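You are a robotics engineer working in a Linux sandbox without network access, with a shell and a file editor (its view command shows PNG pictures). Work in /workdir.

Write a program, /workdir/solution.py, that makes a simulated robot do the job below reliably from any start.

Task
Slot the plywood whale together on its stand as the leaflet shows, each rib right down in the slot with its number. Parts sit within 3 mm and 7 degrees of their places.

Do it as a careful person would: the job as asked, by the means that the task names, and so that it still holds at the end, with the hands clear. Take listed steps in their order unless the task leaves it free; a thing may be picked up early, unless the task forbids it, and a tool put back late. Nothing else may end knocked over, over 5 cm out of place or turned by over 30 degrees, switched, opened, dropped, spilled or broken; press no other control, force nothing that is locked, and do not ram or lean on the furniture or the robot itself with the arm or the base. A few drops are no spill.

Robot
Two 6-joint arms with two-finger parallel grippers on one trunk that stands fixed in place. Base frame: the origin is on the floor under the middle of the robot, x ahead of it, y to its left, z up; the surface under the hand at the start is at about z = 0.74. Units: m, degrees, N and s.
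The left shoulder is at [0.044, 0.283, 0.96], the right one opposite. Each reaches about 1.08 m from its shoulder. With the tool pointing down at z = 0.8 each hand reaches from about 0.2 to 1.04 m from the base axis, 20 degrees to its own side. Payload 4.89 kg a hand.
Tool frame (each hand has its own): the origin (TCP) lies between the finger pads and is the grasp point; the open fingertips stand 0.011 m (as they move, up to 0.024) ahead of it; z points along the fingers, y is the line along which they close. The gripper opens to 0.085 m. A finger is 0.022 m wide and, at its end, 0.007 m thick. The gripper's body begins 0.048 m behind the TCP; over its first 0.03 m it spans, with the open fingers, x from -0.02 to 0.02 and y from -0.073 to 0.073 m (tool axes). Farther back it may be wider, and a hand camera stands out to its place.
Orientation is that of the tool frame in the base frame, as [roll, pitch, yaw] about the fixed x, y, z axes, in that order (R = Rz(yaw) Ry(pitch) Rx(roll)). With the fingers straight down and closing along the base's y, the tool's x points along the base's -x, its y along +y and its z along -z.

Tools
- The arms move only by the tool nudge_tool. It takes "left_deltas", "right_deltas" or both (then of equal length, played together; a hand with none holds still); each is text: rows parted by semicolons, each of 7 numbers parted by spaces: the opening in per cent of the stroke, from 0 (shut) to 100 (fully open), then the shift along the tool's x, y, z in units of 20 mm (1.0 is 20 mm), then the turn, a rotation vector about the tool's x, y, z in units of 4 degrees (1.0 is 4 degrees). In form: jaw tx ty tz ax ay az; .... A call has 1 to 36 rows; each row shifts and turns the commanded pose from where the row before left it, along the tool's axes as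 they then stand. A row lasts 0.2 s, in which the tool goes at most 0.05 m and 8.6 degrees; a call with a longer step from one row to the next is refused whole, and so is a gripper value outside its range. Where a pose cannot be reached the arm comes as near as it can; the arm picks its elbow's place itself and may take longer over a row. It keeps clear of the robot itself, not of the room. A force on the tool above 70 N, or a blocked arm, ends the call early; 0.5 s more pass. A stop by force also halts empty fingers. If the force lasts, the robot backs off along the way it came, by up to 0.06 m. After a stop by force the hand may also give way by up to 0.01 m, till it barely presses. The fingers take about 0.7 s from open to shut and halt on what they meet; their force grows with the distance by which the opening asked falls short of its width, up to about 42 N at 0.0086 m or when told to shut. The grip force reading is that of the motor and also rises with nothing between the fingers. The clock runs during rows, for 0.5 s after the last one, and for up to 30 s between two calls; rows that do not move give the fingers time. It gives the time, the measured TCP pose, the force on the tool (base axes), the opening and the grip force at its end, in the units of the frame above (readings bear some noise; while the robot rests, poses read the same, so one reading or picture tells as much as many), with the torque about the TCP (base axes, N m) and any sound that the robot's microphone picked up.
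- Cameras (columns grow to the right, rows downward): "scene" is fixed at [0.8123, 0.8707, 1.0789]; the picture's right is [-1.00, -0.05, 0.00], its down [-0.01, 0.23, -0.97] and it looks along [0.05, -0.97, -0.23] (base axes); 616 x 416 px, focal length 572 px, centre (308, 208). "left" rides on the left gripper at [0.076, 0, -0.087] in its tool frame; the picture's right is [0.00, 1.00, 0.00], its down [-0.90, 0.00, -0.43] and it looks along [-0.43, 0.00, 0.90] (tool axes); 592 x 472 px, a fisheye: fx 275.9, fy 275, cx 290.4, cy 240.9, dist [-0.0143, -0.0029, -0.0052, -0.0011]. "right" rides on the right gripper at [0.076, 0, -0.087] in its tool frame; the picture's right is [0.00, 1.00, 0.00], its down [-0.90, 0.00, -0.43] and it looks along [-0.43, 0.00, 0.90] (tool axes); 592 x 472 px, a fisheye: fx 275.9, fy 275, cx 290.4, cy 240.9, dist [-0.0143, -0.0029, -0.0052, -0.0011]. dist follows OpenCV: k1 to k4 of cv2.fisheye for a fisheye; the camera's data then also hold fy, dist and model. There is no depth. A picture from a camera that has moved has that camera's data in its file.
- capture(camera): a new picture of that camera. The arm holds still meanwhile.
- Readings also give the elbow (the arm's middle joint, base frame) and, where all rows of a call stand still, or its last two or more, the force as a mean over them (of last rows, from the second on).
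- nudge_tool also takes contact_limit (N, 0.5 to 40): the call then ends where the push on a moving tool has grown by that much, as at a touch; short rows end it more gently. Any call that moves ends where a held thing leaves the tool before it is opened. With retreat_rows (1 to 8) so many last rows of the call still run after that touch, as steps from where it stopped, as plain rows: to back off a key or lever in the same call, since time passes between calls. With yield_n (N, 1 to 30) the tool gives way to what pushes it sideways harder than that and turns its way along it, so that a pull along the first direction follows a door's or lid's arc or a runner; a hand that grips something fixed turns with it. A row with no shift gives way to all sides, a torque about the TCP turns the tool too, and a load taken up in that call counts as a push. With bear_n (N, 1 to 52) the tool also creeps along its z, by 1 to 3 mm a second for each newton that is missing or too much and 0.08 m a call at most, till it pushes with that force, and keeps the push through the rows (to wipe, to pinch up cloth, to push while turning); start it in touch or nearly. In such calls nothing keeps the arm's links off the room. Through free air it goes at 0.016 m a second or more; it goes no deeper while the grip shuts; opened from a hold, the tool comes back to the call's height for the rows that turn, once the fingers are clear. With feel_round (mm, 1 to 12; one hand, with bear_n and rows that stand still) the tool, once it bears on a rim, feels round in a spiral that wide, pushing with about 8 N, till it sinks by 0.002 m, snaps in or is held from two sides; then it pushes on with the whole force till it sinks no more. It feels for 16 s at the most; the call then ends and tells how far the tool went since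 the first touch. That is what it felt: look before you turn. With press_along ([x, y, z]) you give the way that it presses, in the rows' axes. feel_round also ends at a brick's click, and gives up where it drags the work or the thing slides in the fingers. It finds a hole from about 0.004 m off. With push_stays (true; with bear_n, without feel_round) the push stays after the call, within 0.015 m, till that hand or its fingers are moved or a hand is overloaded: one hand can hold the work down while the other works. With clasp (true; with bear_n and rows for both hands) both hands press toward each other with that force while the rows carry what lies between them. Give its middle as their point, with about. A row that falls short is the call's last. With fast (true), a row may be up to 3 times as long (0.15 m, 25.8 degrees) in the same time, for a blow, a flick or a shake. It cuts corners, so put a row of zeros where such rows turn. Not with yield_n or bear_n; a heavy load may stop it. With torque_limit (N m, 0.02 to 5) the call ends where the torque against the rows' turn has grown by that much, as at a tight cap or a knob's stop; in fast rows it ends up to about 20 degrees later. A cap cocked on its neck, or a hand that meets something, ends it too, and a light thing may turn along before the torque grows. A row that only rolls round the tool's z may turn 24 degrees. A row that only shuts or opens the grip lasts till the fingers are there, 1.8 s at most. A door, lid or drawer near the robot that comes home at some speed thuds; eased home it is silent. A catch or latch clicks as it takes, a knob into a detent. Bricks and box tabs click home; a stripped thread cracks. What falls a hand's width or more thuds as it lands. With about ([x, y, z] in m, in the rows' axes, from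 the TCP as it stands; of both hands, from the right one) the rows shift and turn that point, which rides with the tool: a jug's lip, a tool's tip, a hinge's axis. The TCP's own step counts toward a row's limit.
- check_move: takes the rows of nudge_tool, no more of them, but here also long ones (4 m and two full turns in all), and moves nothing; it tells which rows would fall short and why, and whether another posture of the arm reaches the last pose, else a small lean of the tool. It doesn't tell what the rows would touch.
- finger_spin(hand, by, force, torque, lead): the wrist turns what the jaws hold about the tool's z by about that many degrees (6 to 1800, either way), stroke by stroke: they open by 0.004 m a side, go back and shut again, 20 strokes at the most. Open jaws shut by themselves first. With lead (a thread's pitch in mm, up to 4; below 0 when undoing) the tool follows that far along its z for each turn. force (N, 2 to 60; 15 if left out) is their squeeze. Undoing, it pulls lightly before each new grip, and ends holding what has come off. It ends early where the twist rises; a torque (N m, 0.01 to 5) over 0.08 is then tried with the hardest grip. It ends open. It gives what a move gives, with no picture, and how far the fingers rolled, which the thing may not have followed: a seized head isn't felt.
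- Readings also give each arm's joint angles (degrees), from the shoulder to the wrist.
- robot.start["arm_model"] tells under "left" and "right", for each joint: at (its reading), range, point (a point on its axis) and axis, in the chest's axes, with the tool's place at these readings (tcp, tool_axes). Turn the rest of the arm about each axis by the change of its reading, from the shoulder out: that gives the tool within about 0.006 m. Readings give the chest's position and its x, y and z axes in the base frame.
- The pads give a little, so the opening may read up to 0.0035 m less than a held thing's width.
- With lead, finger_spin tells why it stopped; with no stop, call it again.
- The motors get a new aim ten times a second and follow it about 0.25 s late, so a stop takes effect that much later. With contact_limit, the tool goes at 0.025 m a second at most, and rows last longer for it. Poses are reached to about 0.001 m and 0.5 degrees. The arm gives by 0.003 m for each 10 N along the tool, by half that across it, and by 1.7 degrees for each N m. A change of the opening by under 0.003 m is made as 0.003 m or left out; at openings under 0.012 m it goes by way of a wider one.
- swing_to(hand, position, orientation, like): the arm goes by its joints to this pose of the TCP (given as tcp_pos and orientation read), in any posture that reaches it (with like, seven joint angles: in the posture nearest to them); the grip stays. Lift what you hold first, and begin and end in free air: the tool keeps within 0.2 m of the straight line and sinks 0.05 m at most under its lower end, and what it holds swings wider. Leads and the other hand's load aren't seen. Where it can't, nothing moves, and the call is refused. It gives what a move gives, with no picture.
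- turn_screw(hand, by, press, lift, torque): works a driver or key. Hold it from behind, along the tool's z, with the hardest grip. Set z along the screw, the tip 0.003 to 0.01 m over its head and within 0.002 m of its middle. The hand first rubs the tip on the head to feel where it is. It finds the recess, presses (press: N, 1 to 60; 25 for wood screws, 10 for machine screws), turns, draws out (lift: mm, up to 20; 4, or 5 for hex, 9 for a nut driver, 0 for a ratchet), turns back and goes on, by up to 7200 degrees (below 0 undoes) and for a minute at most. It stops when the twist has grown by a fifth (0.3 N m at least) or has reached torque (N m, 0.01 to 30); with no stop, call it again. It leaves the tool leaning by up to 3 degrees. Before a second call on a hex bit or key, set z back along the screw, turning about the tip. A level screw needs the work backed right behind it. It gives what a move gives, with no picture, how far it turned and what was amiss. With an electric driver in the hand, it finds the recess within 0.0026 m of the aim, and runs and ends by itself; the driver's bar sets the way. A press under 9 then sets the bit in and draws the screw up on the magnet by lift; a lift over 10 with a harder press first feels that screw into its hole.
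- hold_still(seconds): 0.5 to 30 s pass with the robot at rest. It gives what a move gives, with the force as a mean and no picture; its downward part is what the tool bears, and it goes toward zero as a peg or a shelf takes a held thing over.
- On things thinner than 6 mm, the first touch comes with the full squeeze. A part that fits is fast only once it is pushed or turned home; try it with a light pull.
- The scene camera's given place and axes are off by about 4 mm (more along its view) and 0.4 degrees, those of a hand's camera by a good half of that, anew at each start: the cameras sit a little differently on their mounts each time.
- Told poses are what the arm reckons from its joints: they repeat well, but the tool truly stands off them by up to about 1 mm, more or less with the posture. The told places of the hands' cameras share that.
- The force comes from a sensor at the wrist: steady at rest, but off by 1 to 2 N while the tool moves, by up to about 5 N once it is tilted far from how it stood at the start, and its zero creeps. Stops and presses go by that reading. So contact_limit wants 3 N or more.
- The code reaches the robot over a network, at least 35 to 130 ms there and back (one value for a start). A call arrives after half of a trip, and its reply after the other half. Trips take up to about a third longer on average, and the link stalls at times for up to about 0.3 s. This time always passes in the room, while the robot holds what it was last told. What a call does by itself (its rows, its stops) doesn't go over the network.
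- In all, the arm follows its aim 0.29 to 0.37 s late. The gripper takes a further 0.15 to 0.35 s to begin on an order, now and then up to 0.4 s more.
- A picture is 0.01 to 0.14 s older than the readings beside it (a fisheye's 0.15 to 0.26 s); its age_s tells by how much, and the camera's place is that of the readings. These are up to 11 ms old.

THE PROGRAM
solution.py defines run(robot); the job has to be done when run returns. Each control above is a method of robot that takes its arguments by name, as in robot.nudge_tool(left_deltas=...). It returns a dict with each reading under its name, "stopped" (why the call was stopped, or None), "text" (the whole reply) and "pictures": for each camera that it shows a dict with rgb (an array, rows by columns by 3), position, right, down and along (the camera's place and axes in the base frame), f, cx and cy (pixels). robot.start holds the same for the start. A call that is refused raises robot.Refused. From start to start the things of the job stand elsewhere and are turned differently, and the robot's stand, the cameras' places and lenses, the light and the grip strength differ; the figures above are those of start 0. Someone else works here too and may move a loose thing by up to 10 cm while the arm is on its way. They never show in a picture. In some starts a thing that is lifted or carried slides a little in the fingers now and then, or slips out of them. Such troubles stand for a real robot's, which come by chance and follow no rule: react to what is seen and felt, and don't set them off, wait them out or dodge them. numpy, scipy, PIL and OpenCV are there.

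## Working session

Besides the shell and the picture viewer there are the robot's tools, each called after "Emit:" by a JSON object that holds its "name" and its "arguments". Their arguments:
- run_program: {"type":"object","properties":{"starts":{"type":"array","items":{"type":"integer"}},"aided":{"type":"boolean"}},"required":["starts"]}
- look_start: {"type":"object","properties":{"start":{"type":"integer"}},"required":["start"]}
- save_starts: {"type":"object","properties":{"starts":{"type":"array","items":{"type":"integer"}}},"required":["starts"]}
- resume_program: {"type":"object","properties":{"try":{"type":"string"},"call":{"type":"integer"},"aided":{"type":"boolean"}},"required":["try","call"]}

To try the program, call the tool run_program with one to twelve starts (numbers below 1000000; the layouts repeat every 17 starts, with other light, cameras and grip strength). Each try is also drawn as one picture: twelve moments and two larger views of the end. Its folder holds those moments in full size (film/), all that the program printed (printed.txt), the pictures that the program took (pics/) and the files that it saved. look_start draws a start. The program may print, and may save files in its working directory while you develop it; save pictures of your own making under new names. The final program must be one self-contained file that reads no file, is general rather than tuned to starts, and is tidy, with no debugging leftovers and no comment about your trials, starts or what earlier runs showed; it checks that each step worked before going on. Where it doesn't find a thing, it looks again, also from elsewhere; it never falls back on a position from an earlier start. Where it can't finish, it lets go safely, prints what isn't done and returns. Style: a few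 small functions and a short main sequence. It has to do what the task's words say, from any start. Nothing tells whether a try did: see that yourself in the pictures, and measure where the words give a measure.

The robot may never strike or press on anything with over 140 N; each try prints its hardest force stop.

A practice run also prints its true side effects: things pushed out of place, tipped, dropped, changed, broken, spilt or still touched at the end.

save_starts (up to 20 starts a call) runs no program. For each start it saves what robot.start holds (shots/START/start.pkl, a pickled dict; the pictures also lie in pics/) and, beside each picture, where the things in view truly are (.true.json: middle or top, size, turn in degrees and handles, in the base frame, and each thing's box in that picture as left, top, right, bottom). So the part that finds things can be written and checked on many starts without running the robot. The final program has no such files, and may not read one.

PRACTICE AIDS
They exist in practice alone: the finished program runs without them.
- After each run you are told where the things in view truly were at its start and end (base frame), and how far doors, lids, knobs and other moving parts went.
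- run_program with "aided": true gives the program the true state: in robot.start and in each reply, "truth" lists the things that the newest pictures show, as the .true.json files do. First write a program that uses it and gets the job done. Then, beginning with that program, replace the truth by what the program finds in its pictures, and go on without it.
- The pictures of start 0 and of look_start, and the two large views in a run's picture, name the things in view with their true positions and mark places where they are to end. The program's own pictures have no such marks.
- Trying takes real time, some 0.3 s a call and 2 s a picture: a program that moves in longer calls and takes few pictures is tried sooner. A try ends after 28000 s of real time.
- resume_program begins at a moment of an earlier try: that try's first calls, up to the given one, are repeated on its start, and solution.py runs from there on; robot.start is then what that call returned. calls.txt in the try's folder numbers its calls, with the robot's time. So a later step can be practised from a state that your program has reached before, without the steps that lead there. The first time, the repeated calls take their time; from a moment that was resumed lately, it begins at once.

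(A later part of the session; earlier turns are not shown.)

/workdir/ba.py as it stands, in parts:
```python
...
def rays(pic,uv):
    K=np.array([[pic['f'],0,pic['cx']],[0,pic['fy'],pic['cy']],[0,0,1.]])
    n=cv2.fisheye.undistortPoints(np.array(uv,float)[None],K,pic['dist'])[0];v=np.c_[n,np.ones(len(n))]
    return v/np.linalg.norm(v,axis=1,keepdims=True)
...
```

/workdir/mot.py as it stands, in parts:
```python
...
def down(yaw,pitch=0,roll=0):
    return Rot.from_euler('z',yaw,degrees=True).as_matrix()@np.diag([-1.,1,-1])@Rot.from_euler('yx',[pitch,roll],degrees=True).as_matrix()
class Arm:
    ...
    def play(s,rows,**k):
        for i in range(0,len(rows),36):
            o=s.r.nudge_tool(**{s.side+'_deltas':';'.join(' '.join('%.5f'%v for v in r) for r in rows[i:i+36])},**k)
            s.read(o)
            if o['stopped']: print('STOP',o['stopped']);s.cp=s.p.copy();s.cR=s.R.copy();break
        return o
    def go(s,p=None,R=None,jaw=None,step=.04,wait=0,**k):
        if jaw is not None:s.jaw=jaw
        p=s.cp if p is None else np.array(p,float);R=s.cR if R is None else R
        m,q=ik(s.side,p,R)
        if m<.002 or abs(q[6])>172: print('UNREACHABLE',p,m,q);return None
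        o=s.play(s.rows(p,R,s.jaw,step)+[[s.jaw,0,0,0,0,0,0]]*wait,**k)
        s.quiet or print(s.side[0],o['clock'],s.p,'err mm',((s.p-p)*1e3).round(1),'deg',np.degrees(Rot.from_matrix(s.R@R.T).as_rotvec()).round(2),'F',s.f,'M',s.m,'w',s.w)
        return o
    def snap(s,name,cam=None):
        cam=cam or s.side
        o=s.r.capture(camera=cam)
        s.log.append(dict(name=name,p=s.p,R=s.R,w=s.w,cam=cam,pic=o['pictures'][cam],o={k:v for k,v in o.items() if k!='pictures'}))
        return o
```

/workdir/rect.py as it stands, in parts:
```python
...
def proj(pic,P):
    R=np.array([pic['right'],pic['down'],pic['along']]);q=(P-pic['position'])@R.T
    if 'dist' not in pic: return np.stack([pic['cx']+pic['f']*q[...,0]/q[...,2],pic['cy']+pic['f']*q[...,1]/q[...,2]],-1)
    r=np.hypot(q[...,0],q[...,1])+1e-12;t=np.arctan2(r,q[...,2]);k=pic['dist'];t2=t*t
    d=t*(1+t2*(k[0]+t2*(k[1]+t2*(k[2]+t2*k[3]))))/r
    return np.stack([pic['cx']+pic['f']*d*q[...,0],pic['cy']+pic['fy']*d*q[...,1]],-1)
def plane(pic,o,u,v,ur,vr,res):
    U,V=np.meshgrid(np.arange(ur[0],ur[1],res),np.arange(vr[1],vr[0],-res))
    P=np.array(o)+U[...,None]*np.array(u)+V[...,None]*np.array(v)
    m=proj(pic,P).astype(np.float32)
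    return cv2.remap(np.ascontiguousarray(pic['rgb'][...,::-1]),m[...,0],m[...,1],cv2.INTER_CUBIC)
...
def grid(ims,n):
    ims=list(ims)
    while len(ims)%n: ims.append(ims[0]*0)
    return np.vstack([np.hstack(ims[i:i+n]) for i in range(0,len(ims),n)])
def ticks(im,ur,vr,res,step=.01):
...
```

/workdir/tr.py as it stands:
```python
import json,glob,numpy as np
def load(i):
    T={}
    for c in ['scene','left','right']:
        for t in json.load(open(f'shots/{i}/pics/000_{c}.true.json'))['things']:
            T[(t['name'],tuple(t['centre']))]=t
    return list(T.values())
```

View /workdir/v/a.png

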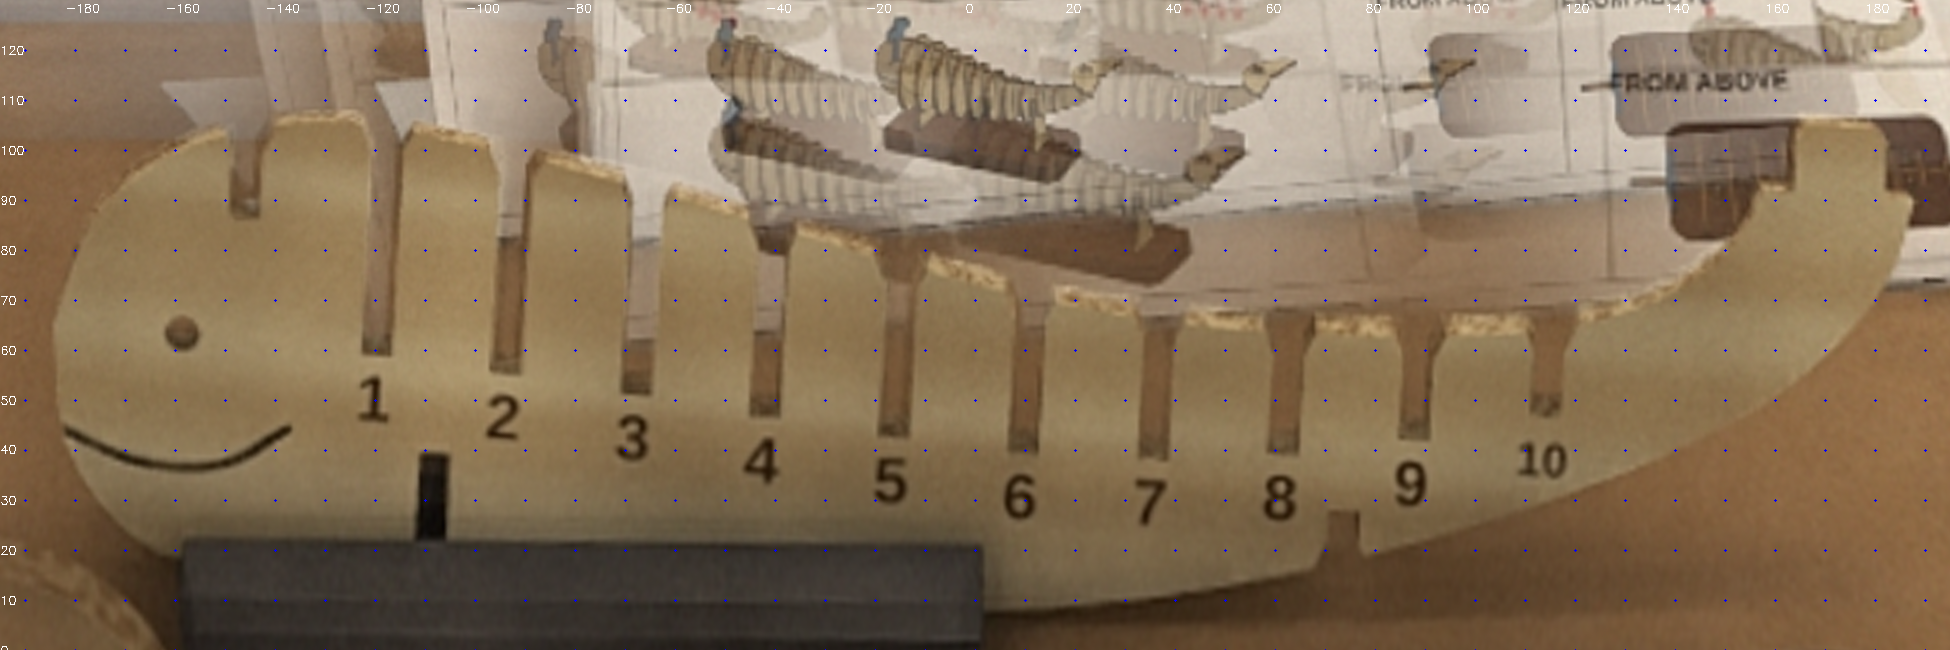

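```bash
cd /workdir; python3 -c "
from rect import *
from tr import load
L=pickle.load(open('cal4.pkl','rb'))
T=load(1);ims=[]
view={96:22,89:32,81:31,74:23,67:31,60:23,53:32,46:22,39:30,32:20,56:19}
for t in T:
    if t['size'][0]!=.006: continue
    a=np.radians(t['yaw']);n=np.array([np.cos(a),np.sin(a),0]);u=np.cross(n,[0,0,1]);c=np.array(t['centre']);c[2]=.746
    w=round(t['size'][1]*1e3);i=view[w]
    if t['name']=='forked post': i=21 if c[1]>0 else 29
    elif w in(81,74,53,46): i={81:29,74:19,53:30,46:21}[w]
    ur=(-.05,.05);vr=(0,.1);res=.00022
    ims.append(ticks(plane(L[i]['cal1'],c-n*.003,u,[0,0,1],ur,vr,res),ur,vr,res))
cv2.imwrite('v/a.png',grid([ims[i] for i in (0,1,2,3,5,7,9,12)],4))
ur=(-.06,.06);vr=(-.04,.04);res=.00015
a=ticks(plane(L[36]['cal1'],[.957,-.387,.76],[0,-1,0],[1,0,0],ur,vr,res),ur,vr,res)
ur=(-.14,.14);vr=(-.06,.06);res=.12/a.shape[0];y=np.radians(-84)
b=ticks(plane(L[10]['cal1'],[.807,-.068,.764],[np.cos(y),np.sin(y),0],[-np.sin(y),np.cos(y),0],ur,vr,res),ur,vr,res)
cv2.imwrite('v/b.png',np.hstack([a,b[:a.shape[0]]]))
"
```

```text
(no output)
```

View /workdir/v/a.png

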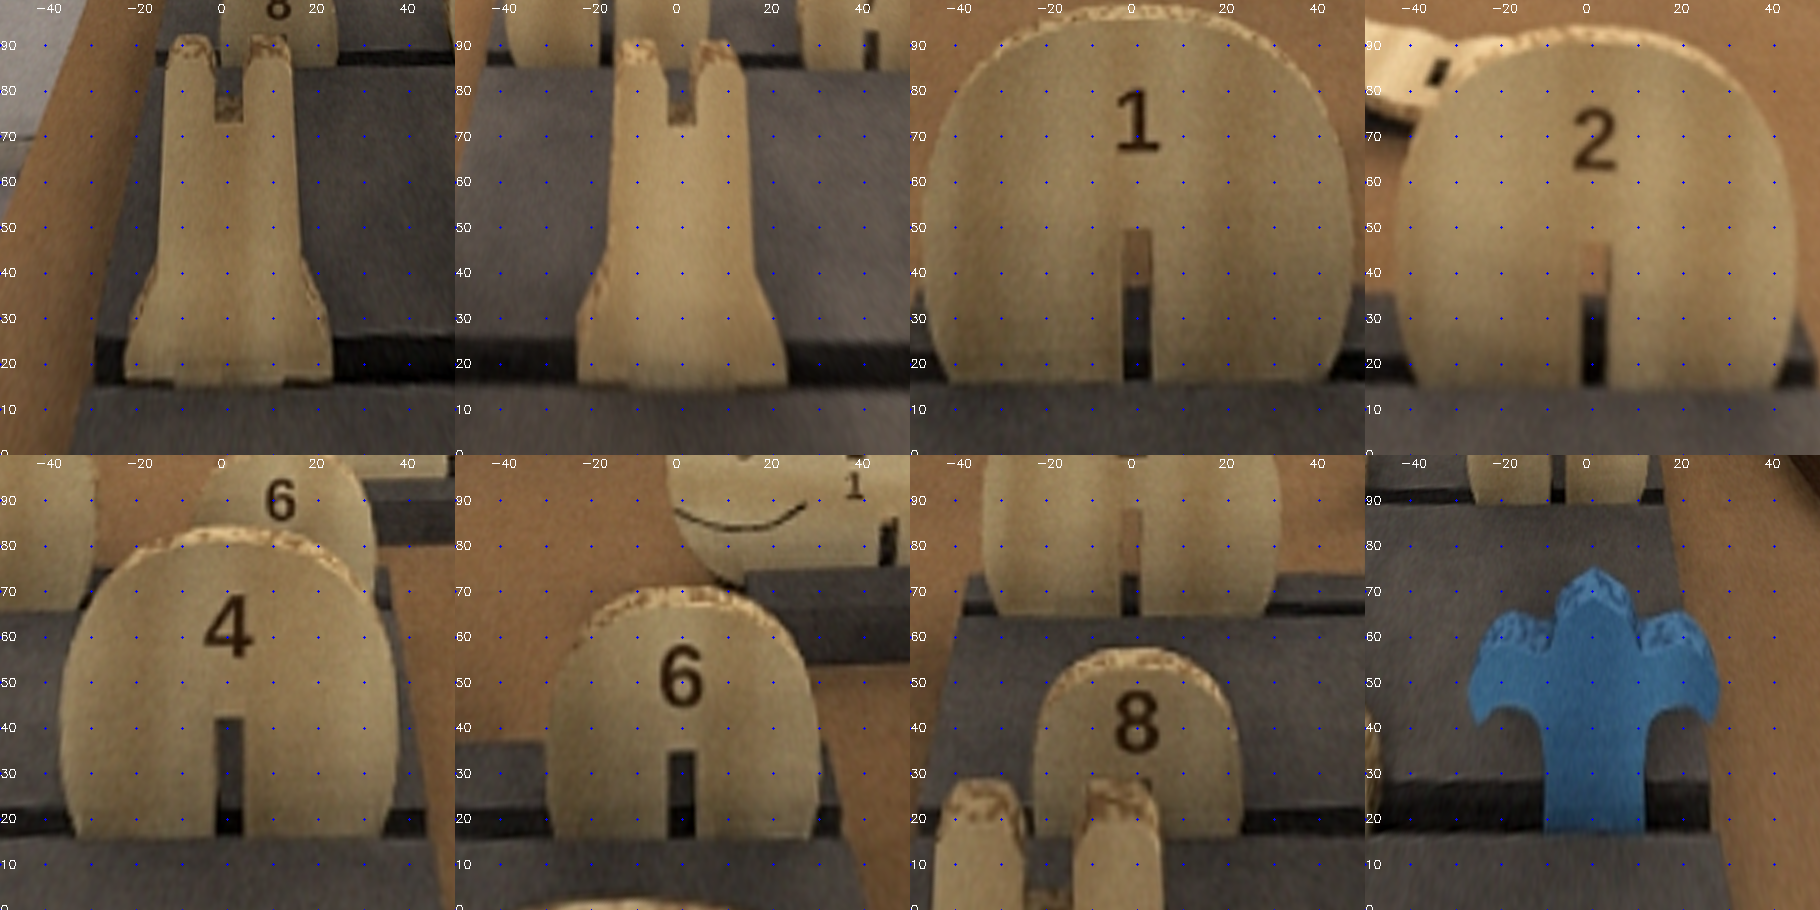

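View /workdir/v/b.png

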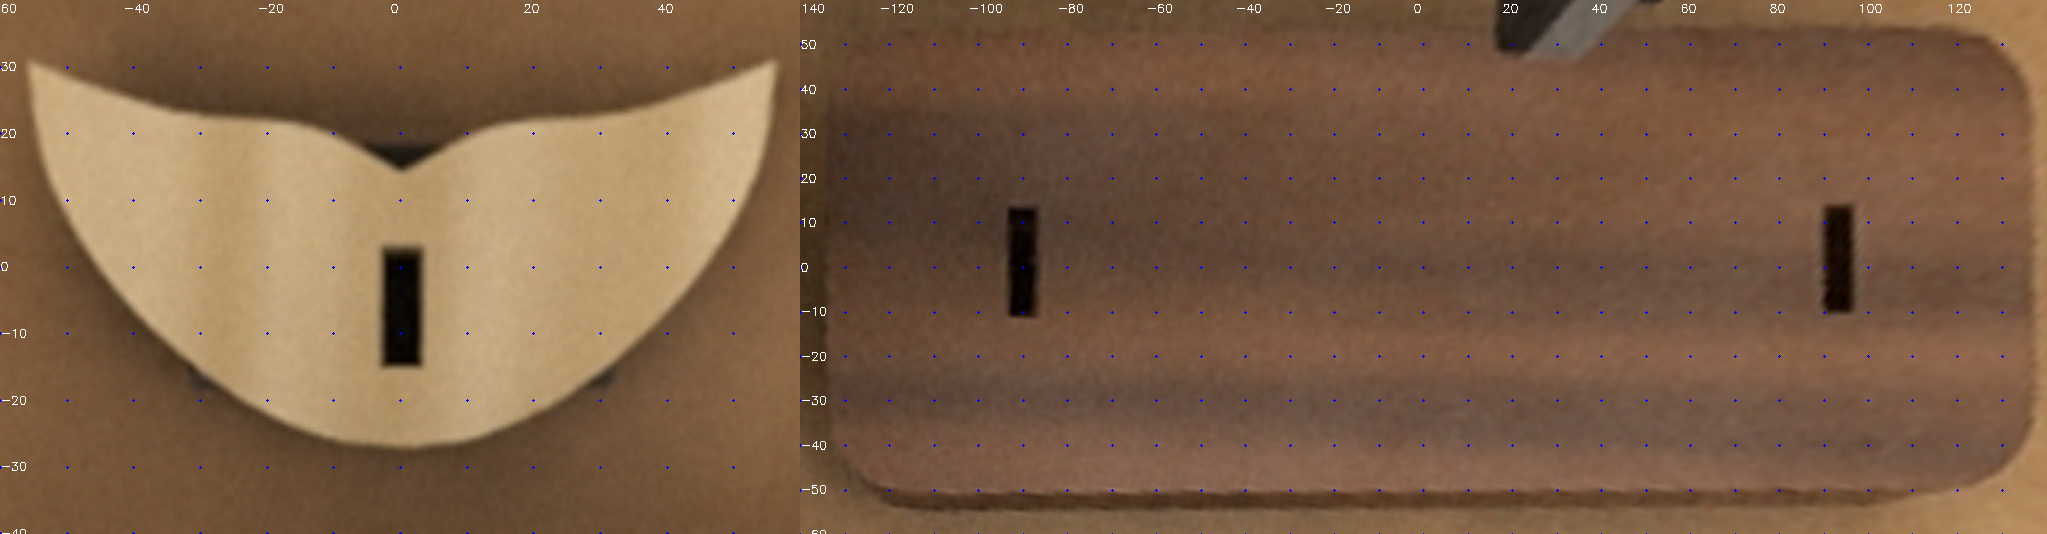

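```bash
cd /workdir; cat > core.py <<'E'
import cv2
import numpy as np
from scipy.ndimage import gaussian_filter1d
from scipy.spatial.transform import Rotation

MM = 1e-3
TABLE = 0.74
inv, norm = np.linalg.inv, np.linalg.norm


def shift(x=0.0, y=0.0, z=0.0):
    pose = np.eye(4)
    pose[:3, 3] = x, y, z
    return pose


def turn(x=0.0, y=0.0, z=0.0):
    """A pose turned by a rotation vector in degrees."""
    pose = np.eye(4)
    pose[:3, :3] = Rotation.from_rotvec([x, y, z], degrees=True).as_matrix()
    return pose


def twist(step):
    """The pose for three shifts in mm and a rotation vector in degrees."""
    return shift(*np.multiply(step[:3], MM)) @ turn(*step[3:])


def untwist(pose):
    return np.r_[pose[:3, 3] / MM, Rotation.from_matrix(pose[:3, :3]).as_rotvec(degrees=True)]


def apply(pose, points):
    return points @ pose[:3, :3].T + pose[:3, 3]


def unit(vectors):
    return vectors / (norm(vectors, axis=-1, keepdims=True) + 1e-12)


class Plate:
    """An outline in the x-y plane (mm), with holes, drawn out along z."""

    def __init__(self, outline, thick=6.0, holes=(), creases=False):
        self.loops = [np.array(loop, float) * MM for loop in (outline, *holes)]
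        self.half = thick * MM / 2
        self.low = np.r_[self.loops[0].min(0), -self.half]
        self.high = np.r_[self.loops[0].max(0), self.half]
        self.mask = np.zeros(((self.high - self.low)[1::-1] / 2e-4 + 2).astype(int), np.uint8)
        cv2.fillPoly(self.mask, [np.int32((loop - self.low[:2]) / 2e-4 * 16) for loop in self.loops], 1, shift=4)
        rows = [row for k, loop in enumerate(self.loops) for row in self.sample(loop, k > 0, creases)]
        self.points, self.along, self.side_a, self.side_b = (np.array(column) for column in list(zip(*rows))[:4])
        self.crease = np.array([row[4] for row in rows])

    def sample(self, loop, hole, creases):
        """Points on the edges: place, direction, the two faces' normals, and if it shows between them."""
        loop = np.c_[loop, np.zeros(len(loop))]
        sides = np.roll(loop, -1, 0) - loop
        sense = np.sign(np.cross(loop, sides)[:, 2].sum()) * (-1 if hole else 1)
        z = np.array([0, 0, 1.0])
        outward = np.cross(unit(sides), z) * sense
        for k, (corner, side) in enumerate(zip(loop, sides)):
            count = int(np.ceil(norm(side) / (3 * MM if creases and not hole else 2 * MM)))
            for share in (np.arange(count) + 0.5) / count:
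                for face in (z, -z):
                    yield corner + share * side + face * self.half, unit(side), face, outward[k], creases or hole
            count = int(np.ceil(self.half / (1.5 * MM)))
            for share in (np.arange(count) + 0.5) / count:
                yield corner + z * self.half * (2 * share - 1), z, outward[k - 1], outward[k], False

    def hit(self, eye, rays):
        """How far each ray (own axes) goes till it enters the plate; infinite if it misses."""
        with np.errstate(divide="ignore", invalid="ignore"):
            ends = (np.array([self.low, self.high])[:, None] - eye) / rays
        near, far = np.maximum(ends.min(0).max(1), 0), ends.max(0).min(1)
        depth = np.full(len(rays), np.inf)
        through = np.flatnonzero(far > near)
        if len(through):
            steps = near[through, None] + (far - near)[through, None] * np.linspace(0.001, 0.999, 24)
            cells = ((eye[:2] + steps[..., None] * rays[through, None, :2] - self.low[:2]) / 2e-4 + 0.5).astype(int)
            depth[through] = np.where(self.mask[cells[..., 1], cells[..., 0]], steps, np.inf).min(1)
        return depth


class View:
    """A fisheye picture with the pose of its camera."""

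    def __init__(self, picture, pose):
        self.lens, self.pose = picture, pose
        self.rgb = picture["rgb"].astype(np.float32)

    def project(self, points):
        q = apply(inv(self.pose), points)
        across = np.hypot(q[..., 0], q[..., 1]) + 1e-12
        angle = np.minimum(np.arctan2(across, q[..., 2]), 1.35)
        scale = angle * np.polyval([*self.lens["dist"][::-1], 1], angle ** 2) / across
        return q[..., :2] * scale[..., None] * [self.lens["f"], self.lens["fy"]] + [self.lens["cx"], self.lens["cy"]]


def pick(image, pixels):
    """Samples of an image at pixel places; zero outside it."""
    flat = pixels.reshape(-1, 2).astype(np.float32)
    flat = np.resize(flat, (len(flat) // 1024 + 1, 1024, 2))
    values = cv2.remap(image, flat, None, cv2.INTER_LINEAR).reshape(-1, *image.shape[2:])
    return values[:pixels[..., 0].size].reshape(*pixels.shape[:-1], *image.shape[2:])


def first_hit(eye, rays, scene):
    depths = [plate.hit(apply(inv(pose), eye), rays @ pose[:3, :3]) for plate, pose in scene]
    return np.min(depths, 0)


def seen_edges(view, plate, pose, scene):
    """The plate's edge points that show in the view, with their outward normals in the picture."""
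    eye = view.pose[:3, 3]
    sight = unit(apply(inv(pose), eye) - plate.points)
    a, b = (sight * plate.side_a).sum(1), (sight * plate.side_b).sum(1)
    chosen = np.flatnonzero(((a * b < 0) | (plate.crease & (a > 0) & (b > 0))) & (abs((sight * plate.along).sum(1)) < 0.95))
    points = apply(pose, plate.points[chosen])
    along = plate.along[chosen] @ pose[:3, :3].T
    outward = np.where((a * b < 0)[chosen, None], plate.side_a[chosen] + plate.side_b[chosen], plate.side_b[chosen] * np.sign(1)) @ pose[:3, :3].T
    across = unit(np.cross(along, points - eye))
    across *= np.sign((across * outward).sum(1))[:, None]
    reach = norm(points - eye, axis=1)
    pixels = view.project(points)
    tangent = unit(view.project(points + along * 1e-4) - pixels)
    normal = tangent[:, ::-1] * [1, -1]
    normal *= np.sign(((view.project(points + across * 1e-4) - pixels) * normal).sum(1))[:, None]
    good = pick(view.clear, pixels) > 0.99
    for side in (-1, 1):
        good &= first_hit(eye, unit(points + side * across * reach[:, None] * 0.007 - eye), scene) > reach - 0.004
    return chosen[good], pixels[good], normal[good]


def edge_strength(view, pixels, normals, span):
    """Colour change across each edge, sampled every half pixel out to +-span."""
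    offsets = np.arange(-span - 2, span + 2.1, 0.5)
    tangents = normals[:, ::-1] * [1, -1]
    spots = (pixels[:, None, None] + offsets[:, None, None] * normals[:, None, None]
             + np.array([-1.5, 0, 1.5])[:, None] * tangents[:, None, None])
    slope = gaussian_filter1d(pick(view.rgb, spots).mean(2), 1.6, axis=1, order=1)
    return offsets[4:-4], norm(slope, axis=2)[:, 4:-4]


def nearest_edges(offsets, strength, width):
    """For each sample the likeliest edge: its offset in pixels and a weight."""
    left, mid, right = strength[:, :-2], strength[:, 1:-1], strength[:, 2:]
    score = mid * ((mid >= left) & (mid > right)) * np.exp(-0.5 * (offsets[1:-1] / width) ** 2)
    at = np.arange(len(score)), score.argmax(1)
    fine = 0.25 * (left[at] - right[at]) / np.minimum(left[at] - 2 * mid[at] + right[at], -1e-6)
    return offsets[1:-1][at[1]] + np.clip(fine, -0.25, 0.25), (score[at] > 0) * mid[at] ** 2 / (mid[at] ** 2 + 2.0 ** 2)
E
cat > models.py <<'E'
from core import *
def mirrored(half):
    return half+[(-x,y) for x,y in half[::-1] if x]
def box(x0,x1,y0,y1): return [(x0,y0),(x1,y0),(x1,y1),(x0,y1)]
def rib(w,h,n=2.6):
    t=np.radians(np.arange(-90,91,6.))
    x,y=w/2*np.cos(t).clip(0)**(2/n),h/2*np.sign(t)*abs(np.sin(t))**(2/n)
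    return mirrored([(3.15,0),(3.15,-h/2+6),(5,-h/2)]+[(a,b) for a,b in zip(x,y) if a>6]+[(0,h/2)])
RIBS=[(96,94),(89,90),(81.5,85),(74,78),(67,71),(60,64),(53,58),(46,51),(39,44),(32,37)]
post=mirrored([(10,-16),(12,-12),(12,0),(23,0),(23,4),(16,22),(14,66),(12,69),(5,69),(3.15,63),(3.15,56)])
def rounded(a,b,r):
    t=np.radians(np.arange(0,91,15.));q=np.c_[a-r+r*np.cos(t),b-r+r*np.sin(t)]
    return np.r_[q,q[::-1]*[-1,1],-q,q[::-1]*[1,-1]]
stand=Plate(rounded(135,52,20),24,[box(s-3.2,s+3.2,-12.2,12.2) for s in(-91,91)],True)
# traced in the holder, tail down
raw=[(-184,64),(-183,50),(-179,37),(-172,26),(-162,18),(-150,13),(-130,9.5),(-114.5,8),(-112.4,14),(-111.4,39.6),(-105.2,39.4),(-106.2,14),(-104.6,7.5),(-80,6),(-40,6),(0,7.5),(30,10),(50,13),(68,16.5),(70.3,22),(70.5,28),(76.7,27.8),(76.5,22),(78,19),(100,26),(120,33),(140,42),(158,52),(172,64),(181,76),(187,88),(187,91),(182,91.3),(182.2,101),(180.3,105),(166.5,105.5),(164.2,102),(164,92),(157,92.5),(154,85),(148,78),(140,71),(130,66.5),(120.5,65)]
bot=[(114.3,47),(88,42),(61.8,39),(35.8,38),(9.7,39.5),(-16,42.5),(-42,46.7),(-68,51),(-93.8,55.5),(-119.7,59),(-146,86.5)]
top=[(64.5,63.5),(63.3,63),(63,63.6),(64.5,66),(68.5,71),(74.5,77),(81,84.5),(88.5,92.5),(96,99.5),(102.5,105),(105,103)]
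for (x,y),(ta,tb) in zip(bot,top):
    k=.045;f=lambda d,v:(x+d+k*(v-y),v)
    raw+=[f(5,ta),f(3.15,min(ta,tb)-5),f(3.15,y),f(-3.15,y),f(-3.15,min(ta,tb)-5),f(-5,tb)]
raw+=[(-160,100),(-170,93),(-178,83),(-182.5,73)]
raw=np.array([p for p in raw if p!=(120.5,65)])-[-17.5,33.7]
a=np.radians(3.0);spine=raw@np.array([[np.cos(a),np.sin(a)],[-np.sin(a),np.cos(a)]])
fl=[(0,-21),(10,-19.8),(20,-15.7),(30,-10),(40,-1),(48,10),(53,20),(56,37),(45,32),(34,29),(20,28),(12,26.3),(0,20.5)]
fluke=Plate(mirrored(fl),6,[box(-3.15,3.15,-9.15,9.15)])
E
cat > fit.py <<'E'
from core import *
import pickle
np.set_printoptions(precision=2,suppress=True,linewidth=200)
CLEAR=np.zeros((472,592),np.float32);cv2.circle(CLEAR,(290,241),278,1,-1);CLEAR[:4]=0
cv2.fillPoly(CLEAR,[np.array([(0,472),(0,330),(150,330),(190,268),(225,275),(195,395),(395,395),(365,275),(400,268),(440,330),(592,330),(592,472)])],0)
def mkview(pic):
    T=np.eye(4);u,_,vt=np.linalg.svd(np.array([pic['right'],pic['down'],pic['along']]).T);T[:3,:3]=u@vt;T[:3,3]=pic['position']
    v=View(pic,T);v.clear=CLEAR;return v
def measure(v,plate,pose,scene,span):
    idx,px,nm=seen_edges(v,plate,pose,scene+[(plate,pose)])
    if len(idx)==0: return idx,px,nm,np.zeros(0),np.zeros(0)
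    off,w=nearest_edges(*edge_strength(v,px,nm,span),span/2)
    return idx,px,nm,off,w
def fit(views,plate,pose,scene=[],spans=(8,6,4,3,2,2),prior=[5,5,5,3,3,3],free=0):
    p0=pose.copy()
    for span in spans:
        Js,rs,ws=[],[],[]
        for v in views:
            idx,px,nm,off,w=measure(v,plate,pose,scene,span)
            P=plate.points[idx]
            Js.append(np.array([((v.project(apply(pose@twist(e*.01),P))-px)*nm).sum(1)/.01 for e in np.eye(6)]).T);rs.append(off);ws.append(w)
        J,r,w=np.vstack(Js),np.concatenate(rs),np.concatenate(ws);x=np.zeros(6);x0=untwist(inv(p0)@pose);Pi=np.diag(1/np.square(prior))
        for it in range(6):
            W=w/(1+((r-J@x)/(span*.25))**2)**2
            x=np.linalg.solve(J.T@(J*W[:,None])+Pi,J.T@(W*r)-Pi@x0)
        pose=pose@twist(x)
    return pose,(len(r),(w*(abs(r)<1)).mean().round(2),np.median(abs(r)).round(2))
def draw(v,items,k=3,crop=True):
    im=cv2.resize(v.lens['rgb'][...,::-1],None,fx=k,fy=k,interpolation=cv2.INTER_CUBIC);A=[]
    for plate,pose in items:
        idx,px,nm,off,w=measure(v,plate,pose,[i for i in items if i[0] is not plate],3);A.append(px)
        for p,o,n,ww in zip(px,off,nm,w): cv2.circle(im,tuple(np.int32(((p+.5)*k-.5)*16)),16,(0,255,0) if abs(o)<.7 and ww>.3 else (0,0,255),-1,shift=4)
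    A=np.vstack(A)*k
    if crop and len(A): lo=np.maximum(A.min(0)-30,0).astype(int);hi=(A.max(0)+30).astype(int);im=im[lo[1]:hi[1],lo[0]:hi[0]]
    return im[::-1,::-1]
def sheet(ims,W=1900):
    rows=[];cur=[]
    for im in ims:
        if cur and sum(i.shape[1] for i in cur)+im.shape[1]>W: rows.append(cur);cur=[]
        cur.append(im)
    rows.append(cur);out=np.zeros((sum(max(i.shape[0] for i in r) for r in rows),max(sum(i.shape[1] for i in r) for r in rows),3),np.uint8);y=0
    for r in rows:
        x=0
        for i in r: out[y:y+i.shape[0],x:x+i.shape[1]]=i;x+=i.shape[1]
        y+=max(i.shape[0] for i in r)
    return out
def upright(x,y,z,yaw): return shift(x,y,z)@turn(z=yaw)@turn(x=90)
def show(T): return str((T[:3,3]*1e3).round(2))+' yaw %.2f'%np.degrees(np.arctan2(T[1,0],T[0,0]))+' zrow '+str(np.degrees(T[2,:3]).round(2))
E
cat > t1.py <<'E'
from fit import *;import models as M,time
L=pickle.load(open('cal4.pkl','rb'))
for key in('cal0','cal1'):
  V=[mkview(l[key]) for l in L]
  T0=shift(.807,-.068,.752)@turn(z=-84)
  for ids in ([10,11,12,13,14,15],[41,42,43,44,45],[10],[12],[14],[15],[41]):
    T,q=fit([V[i] for i in ids],M.stand,T0);print(ids,show(T),q)
sp=Plate(M.spine);holder=(Plate(box:=M.box(-80,80,-15,15),20),shift(.909,.063,.75)@turn(z=90))
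S0=upright(.909,-.015+.0175,.7737,-90)@turn(z=-3)
t=time.time();S,q=fit(V[:10],sp,S0,[holder]);print(show(S),q,time.time()-t)
cv2.imwrite('v/a.png',sheet([draw(V[1],[(sp,S)]),draw(V[4],[(sp,S)]),draw(V[15],[(M.stand,T)])]))
E
python3 t1.py
```

```text
[10, 11, 12, 13, 14, 15] [808.41 -68.72 752.36] yaw -83.66 zrow [ 0.21 -0.39 57.29] (1724, np.float32(0.78), np.float64(0.24))
[41, 42, 43, 44, 45] [808.28 -68.85 752.88] yaw -83.74 zrow [-0.   -0.05 57.3 ] (1494, np.float32(0.71), np.float64(0.3))
[10] [808.5  -68.62 752.4 ] yaw -83.73 zrow [ 0.26 -0.03 57.3 ] (305, np.float32(0.86), np.float64(0.15))
[12] [808.65 -68.5  752.18] yaw -83.43 zrow [ 0.36 -2.79 57.23] (250, np.float32(0.69), np.float64(0.3))
[14] [808.18 -69.03 752.07] yaw -83.51 zrow [ 0.32  0.05 57.29] (308, np.float32(0.81), np.float64(0.21))
[15] [808.63 -68.82 752.12] yaw -83.70 zrow [ 0.26 -0.05 57.3 ] (308, np.float32(0.83), np.float64(0.14))
[41] [808.3  -68.8  752.69] yaw -83.70 zrow [-0.06  0.06 57.3 ] (322, np.float32(0.75), np.float64(0.2))
[10, 11, 12, 13, 14, 15] [808.23 -68.79 752.98] yaw -83.66 zrow [ 0.04 -0.67 57.29] (1722, np.float32(0.77), np.float64(0.31))
[41, 42, 43, 44, 45] [808.28 -68.5  752.99] yaw -83.78 zrow [-0.02  0.01 57.3 ] (1496, np.float32(0.72), np.float64(0.25))
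[10] [808.34 -68.87 752.95] yaw -83.75 zrow [ 0.17 -0.56 57.29] (305, np.float32(0.85), np.float64(0.15))
[12] [808.14 -68.44 752.55] yaw -83.54 zrow [ 0.54 -2.82 57.22] (250, np.float32(0.69), np.float64(0.3))
[14] [808.29 -69.82 751.21] yaw -83.57 zrow [ 0.37  0.07 57.29] (308, np.float32(0.81), np.float64(0.21))
[15] [808.08 -68.78 753.04] yaw -83.84 zrow [ 0.3  -0.48 57.29] (308, np.float32(0.82), np.float64(0.15))
[41] [808.24 -68.52 753.07] yaw -83.73 zrow [-0.08 -0.01 57.3 ] (322, np.float32(0.75), np.float64(0.2))
[909.48   2.56 773.64] yaw -90.37 zrow [-3.09 57.21  0.37] (5215, np.float32(0.78), np.float64(0.39)) 0.29262757301330566
```

View /workdir/v/a.png

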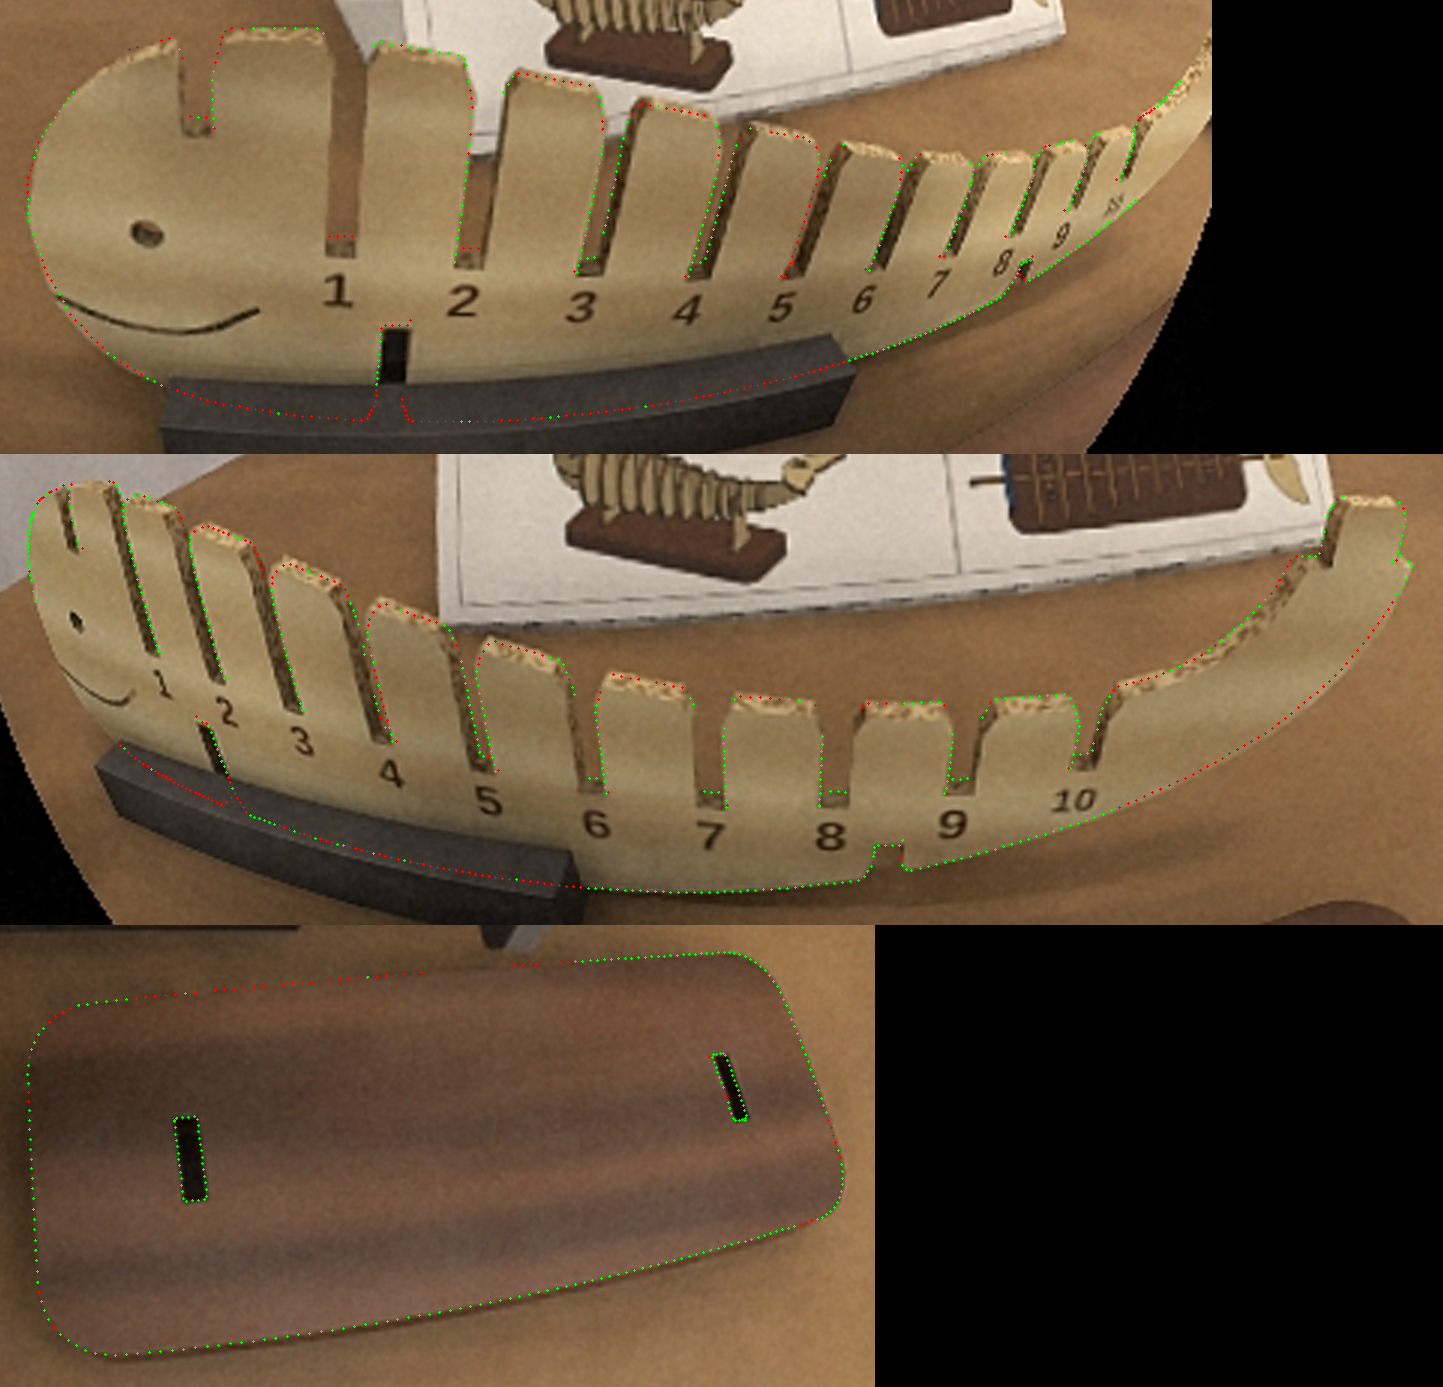

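```bash
cd /workdir; cat > body.py <<'E'
import sys;sys.path.insert(0,'/workdir')
from mot import *
def run(robot):
    log=[];L=Arm(robot,'left',log);R=Arm(robot,'right',log)
    try: main(robot,L,R)
    finally: pickle.dump(log,open('log.pkl','wb'))
def main(robot,L,R):
    L.go([.6838,.3085,.90],down(-93),jaw=25,wait=3);L.snap('pre')
    L.go([.6838,.3085,.828],wait=3,step=.02);L.snap('pre')
    L.go(jaw=0,wait=3);L.snap('grip');print(L.o['left_grip_force'])
    L.go([.6838,.3085,.95],wait=3,step=.02);L.snap('held')
    L.go([.66,.05,.95],down(0),wait=3);L.snap('held')
    R.go([.64,-.2,.98],down(90,-40))
    R.go([.66,-.06,.96],down(90,-45),wait=3);R.snap('show')
    R.go([.66,-.06,.92],down(90,-60),wait=3);R.snap('show');R.snap('show','scene')
    R.go([.6,-.3,1.0],down(0))
    a=np.radians(6.3);n=np.array([-np.sin(a),np.cos(a),0]);u=np.array([np.cos(a),np.sin(a),0])
    m=np.array([.7984,.0217,.764+.082])
    L.go(m+[0,0,.04],down(6.3),wait=3);L.snap('over')
    for d in (2,1.2,.6,0,-.6,-1.2,-2):
        print('offset',d)
        L.go(m+n*d/1e3+[0,0,.004],wait=2);L.snap('over%g'%d)
        o=L.go(m+n*d/1e3-[0,0,.008],step=.002,contact_limit=4)
        L.go(wait=3)
        L.go(L.cp+[0,0,.012])
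    print(o['text'])
E
cp body.py solution.py
```

```text
(no output)
```

Emit:
{"name": "run_program", "arguments": {"starts": [1], "aided": true}}

```text
start 1: the program ran to its end; ended at 70 s after 54 calls; force stops 0; side effects: wh post1 is still touched; picture: runs/005_start1/film.png
truly, at the start (base frame, m): whale stand middle [0.807, -0.068, 0.752], turned -84.0 degrees; forked post middle [0.683, 0.309, 0.788], turned -3.0 degrees; forked post middle [0.682, -0.389, 0.788], turned 10.0 degrees; whale spine middle [0.909, -0.015, 0.798], turned -90.0 degrees; whale rib middle [0.831, 0.278, 0.793], turned -3.0 degrees; whale rib middle [0.844, -0.451, 0.791], turned 10.0 degrees; whale rib middle [0.754, -0.367, 0.788], turned 10.0 degrees; whale rib middle [0.751, 0.182, 0.785], turned -3.0 degrees; whale rib middle [0.826, -0.345, 0.782], turned 10.0 degrees; whale rib middle [0.826, 0.17, 0.778], turned -3.0 degrees; whale rib middle [0.771, -0.47, 0.775], turned 10.0 degrees; whale rib middle [0.756, 0.287, 0.771], turned -3.0 degrees; whale rib middle [0.697, -0.478, 0.768], turned 10.0 degrees; whale rib middle [0.679, 0.236, 0.764], turned -3.0 degrees; water spout middle [0.675, 0.169, 0.779], turned -3.0 degrees; tail fluke middle [0.957, -0.387, 0.757], turned 0.0 degrees
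truly, at the end (base frame, m): whale stand middle [0.807, -0.069, 0.752], turned -84.0 degrees; forked post middle [0.798, 0.019, 0.818], turned 96.0 degrees; forked post middle [0.682, -0.389, 0.788], turned 10.0 degrees; whale spine middle [0.909, -0.015, 0.798], turned -90.0 degrees; whale rib middle [0.831, 0.278, 0.793], turned -3.0 degrees; whale rib middle [0.844, -0.451, 0.791], turned 10.0 degrees; whale rib middle [0.754, -0.367, 0.788], turned 10.0 degrees; whale rib middle [0.751, 0.182, 0.785], turned -3.0 degrees; whale rib middle [0.826, -0.345, 0.782], turned 10.0 degrees; whale rib middle [0.826, 0.17, 0.778], turned -3.0 degrees; whale rib middle [0.771, -0.47, 0.775], turned 10.0 degrees; whale rib middle [0.756, 0.287, 0.771], turned -3.0 degrees; whale rib middle [0.697, -0.478, 0.768], turned 10.0 degrees; whale rib middle [0.679, 0.236, 0.764], turned -3.0 degrees; water spout middle [0.675, 0.169, 0.779], turned -3.0 degrees; tail fluke middle [0.957, -0.387, 0.757], turned 0.0 degrees
0.01] w 0.0059
l 57.6 [0.7989 0.0208 0.8453] err mm [0. 0. 0.] deg [ 0.09  0.11 -0.  ] F [ 0.1 -0.1  0.1] M [ 0.02  0.02 -0.01] w 0.0059
l 58.6 [0.7987 0.0206 0.8575] err mm [-0.2 -0.2  0.2] deg [-0.01  0.1   0.  ] F [-0.2 -0.7 -0.6] M [ 0.08 -0.03  0.  ] w 0.0059
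offset -1.2
l 59.9 [0.7989 0.0207 0.8501] err mm [0.4 0.2 0.1] deg [-0.01  0.1   0.  ] F [0.4 0.  0.4] M [0.   0.06 0.  ] w 0.0059
STOP stopped in row 6 (left hand): the force on the tool changed by as much as was asked; the commanded pose now lies on the row's line, as far along as the tool got
l 61.8 [0.7986 0.0207 0.8451] err mm [0.1 0.2 7.1] deg [0. 0. 0.] F [0.4 0.  0.1] M [0.   0.04 0.02] w 0.0059
l 63.3 [0.7986 0.0207 0.8451] err mm [0. 0. 0.] deg [-0.01  0.1   0.  ] F [ 0.6 -0.4  0.2] M [0.07 0.1  0.02] w 0.0059
l 64.2 [0.7985 0.0208 0.857 ] err mm [-0.1  0.1 -0.1] deg [-0.01  0.1   0.  ] F [ 0.2 -0.7 -0.5] M [ 0.09  0.03 -0.03] w 0.0059
offset -2
l 65.5 [0.7987 0.0198 0.8503] err mm [0.1 0.1 0.3] deg [-0.01  0.1   0.  ] F [0.5 0.2 0. ] M [-0.03  0.07  0.01] w 0.0059
STOP stopped in row 6 (left hand): the force on the tool changed by as much as was asked; the commanded pose now lies on the row's line, as far along as the tool got
l 67.5 [0.7982 0.0198 0.8452] err mm [-0.4  0.1  7.2] deg [0. 0. 0.] F [ 0.3 -0.1  0.1] M [ 0.01  0.   -0.01] w 0.0059
l 69.0 [0.7982 0.0197 0.8452] err mm [ 0.  -0.1  0. ] deg [-0.01  0.1   0.  ] F [ 0.1 -0.2  0.3] M [0.03 0.02 0.  ] w 0.0059
l 69.9 [0.7983 0.0197 0.857 ] err mm [ 0.1 -0.1 -0.2] deg [-0.01  0.1   0.  ] F [ 0.2  0.4 -0.6] M [-0.07  0.01 -0.03] w 0.0059
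clock: 67.5
left_tcp_pos: [0.7982, 0.0198, 0.8452]
left_orientation: [-179.8, -0.1, -173.9]
left_wrist_force: [0.3, -0.1, 0.1]
left_moment: [0.01, 0.0, -0.01]
left_width: 0.0059
left_grip_force: 32.8
left_joint angles: [19.2, 56.1, 0.0, 50.2, 106.2, 89.8, 25.3]
left_elbow: [0.391, 0.297, 1.1971]
right_tcp_pos: [0.6, -0.3001, 1.0]
right_orientation: [179.8, 0.3, 179.9]
right_wrist_force: [-0.5, 0.5, 0.2]
right_moment: [-0.07, -0.05, -0.01]
right_width: 0.0851
right_grip_force: 0.0
right_joint angles: [-1.6, 9.3, 0.0, 101.3, 110.9, 89.8, -1.5]
right_elbow: [0.128, -0.415, 1.3791]
left joints allow a turn about the tool's z of: [200.0, -150.0]
chest position: [0.0001, -0.0, 0.96]
chest axes: [[1.0, 0.0, 0.0], [0.0, 1.0, 0.0], [0.0, 0.0, 1.0]]
stopped in row 6 (left hand): the force on the tool changed by as much as was asked; the commanded pose now lies on the row's line, as far along as the tool got
```

```bash
cd /workdir; sed -i "s/print('STOP',o\['stopped'\])/print('STOP',o['stopped'][:90])/" mot.py; grep -v -e '^left' -e '^right' -e chest runs/005_start1/printed.txt | cut -c1-125 | awk 'NR<12 || /offset/ || p; {p=/STOP/}' | head -32; python3 -c "
from rect import *
L=pickle.load(open('runs/005_start1/log.pkl','rb'))
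print([(i,l['name']) for i,l in enumerate(L)])
cv2.imwrite('v/a.png',grid([L[i]['pic']['rgb'][::-1,::-1,::-1] for i in (0,1,3,5,6,12)],3))
"
```

```text
l 4.1 [0.6836 0.3084 0.8992] err mm [-0.2 -0.1 -0.8] deg [0.02 0.3  0.2 ] F [ 0.1  0.1 -0.1] M [-0.05  0.01 -0.01] w 0.0212
l 6.3 [0.6839 0.3087 0.8272] err mm [ 0.1  0.2 -0.8] deg [0.02 0.3  0.2 ] F [0.7 0.1 0.6] M [-0.03  0.09 -0.01] w 0.0212
l 8.6 [0.6838 0.3087 0.8272] err mm [ 0.   0.2 -0.8] deg [ 0.02  0.3  -0.3 ] F [ 0.2 -0.3  0.3] M [ 0.03  0.03 -0.01] w 0.005
32.8
l 11.5 [0.684  0.3086 0.9492] err mm [ 0.2  0.1 -0.8] deg [ 0.02  0.3  -0.3 ] F [ 0.  -0.5 -0.2] M [ 0.06 -0.01 -0.02] w 0.00
l 15.7 [0.6598 0.0502 0.9495] err mm [-0.2  0.2 -0.5] deg [ 0.   0.3 -0.3] F [ 0.7 -0.4 -0.4] M [ 0.04  0.13 -0.01] w 0.0059
r 19.3 [ 0.6397 -0.2     0.9799] err mm [-0.3  0.  -0.1] deg [0.1 0.  0. ] F [-1.8  1.4  0.3] M [-0.23 -0.27 -0.17] w 0.0851
r 21.4 [ 0.6599 -0.06    0.9608] err mm [-0.1  0.   0.8] deg [ 0.1   0.14 -0.06] F [-1.9  2.6  0.4] M [-0.35 -0.28 -0.21] w 0
r 23.4 [ 0.6605 -0.0605  0.9208] err mm [ 0.5 -0.5  0.8] deg [ 0.    0.1  -0.03] F [-2.7  2.5  0.7] M [-0.33 -0.29 -0.33] w 0
r 27.5 [ 0.6    -0.3001  1.0001] err mm [ 0.  -0.1  0.1] deg [ 0.2 -0.3 -0.2] F [-0.2 -0.3  0.1] M [ 0.04 -0.01 -0.02] w 0.08
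l 29.6 [0.7981 0.0219 0.8846] err mm [-0.3  0.2 -1.4] deg [ 0.2   0.02 -0.2 ] F [ 0.  -0.5 -0.6] M [ 0.05  0.01 -0.01] w 0.00
offset 2
l 32.8 [0.7982 0.0237 0.8451] err mm [0.  0.  7.1] deg [ 0.2   0.02 -0.2 ] F [ 0.7 -0.1  0.6] M [0.   0.08 0.  ] w 0.0059
offset 1.2
l 38.4 [0.7977 0.0231 0.8452] err mm [-0.6  0.2  7.2] deg [0. 0. 0.] F [0.4 0.  1.2] M [-0.02  0.08  0.  ] w 0.0059
offset 0.6
offset 0
offset -0.6
l 56.1 [0.7989 0.0208 0.8453] err mm [ 0.4 -0.3  7.3] deg [-0.41  0.06  0.  ] F [ 0.4 -0.3  0.3] M [ 0.01  0.   -0.01] w 0.00
offset -1.2
l 61.8 [0.7986 0.0207 0.8451] err mm [0.1 0.2 7.1] deg [0. 0. 0.] F [0.4 0.  0.1] M [0.   0.04 0.02] w 0.0059
offset -2
l 67.5 [0.7982 0.0198 0.8452] err mm [-0.4  0.1  7.2] deg [0. 0. 0.] F [ 0.3 -0.1  0.1] M [ 0.01  0.   -0.01] w 0.0059
[(0, 'pre'), (1, 'pre'), (2, 'grip'), (3, 'held'), (4, 'held'), (5, 'show'), (6, 'show'), (7, 'show'), (8, 'over'), (9, 'over2'), (10, 'over1.2'), (11, 'over0.6'), (12, 'over0'), (13, 'over-0.6'), (14, 'over-1.2'), (15, 'over-2')]
```

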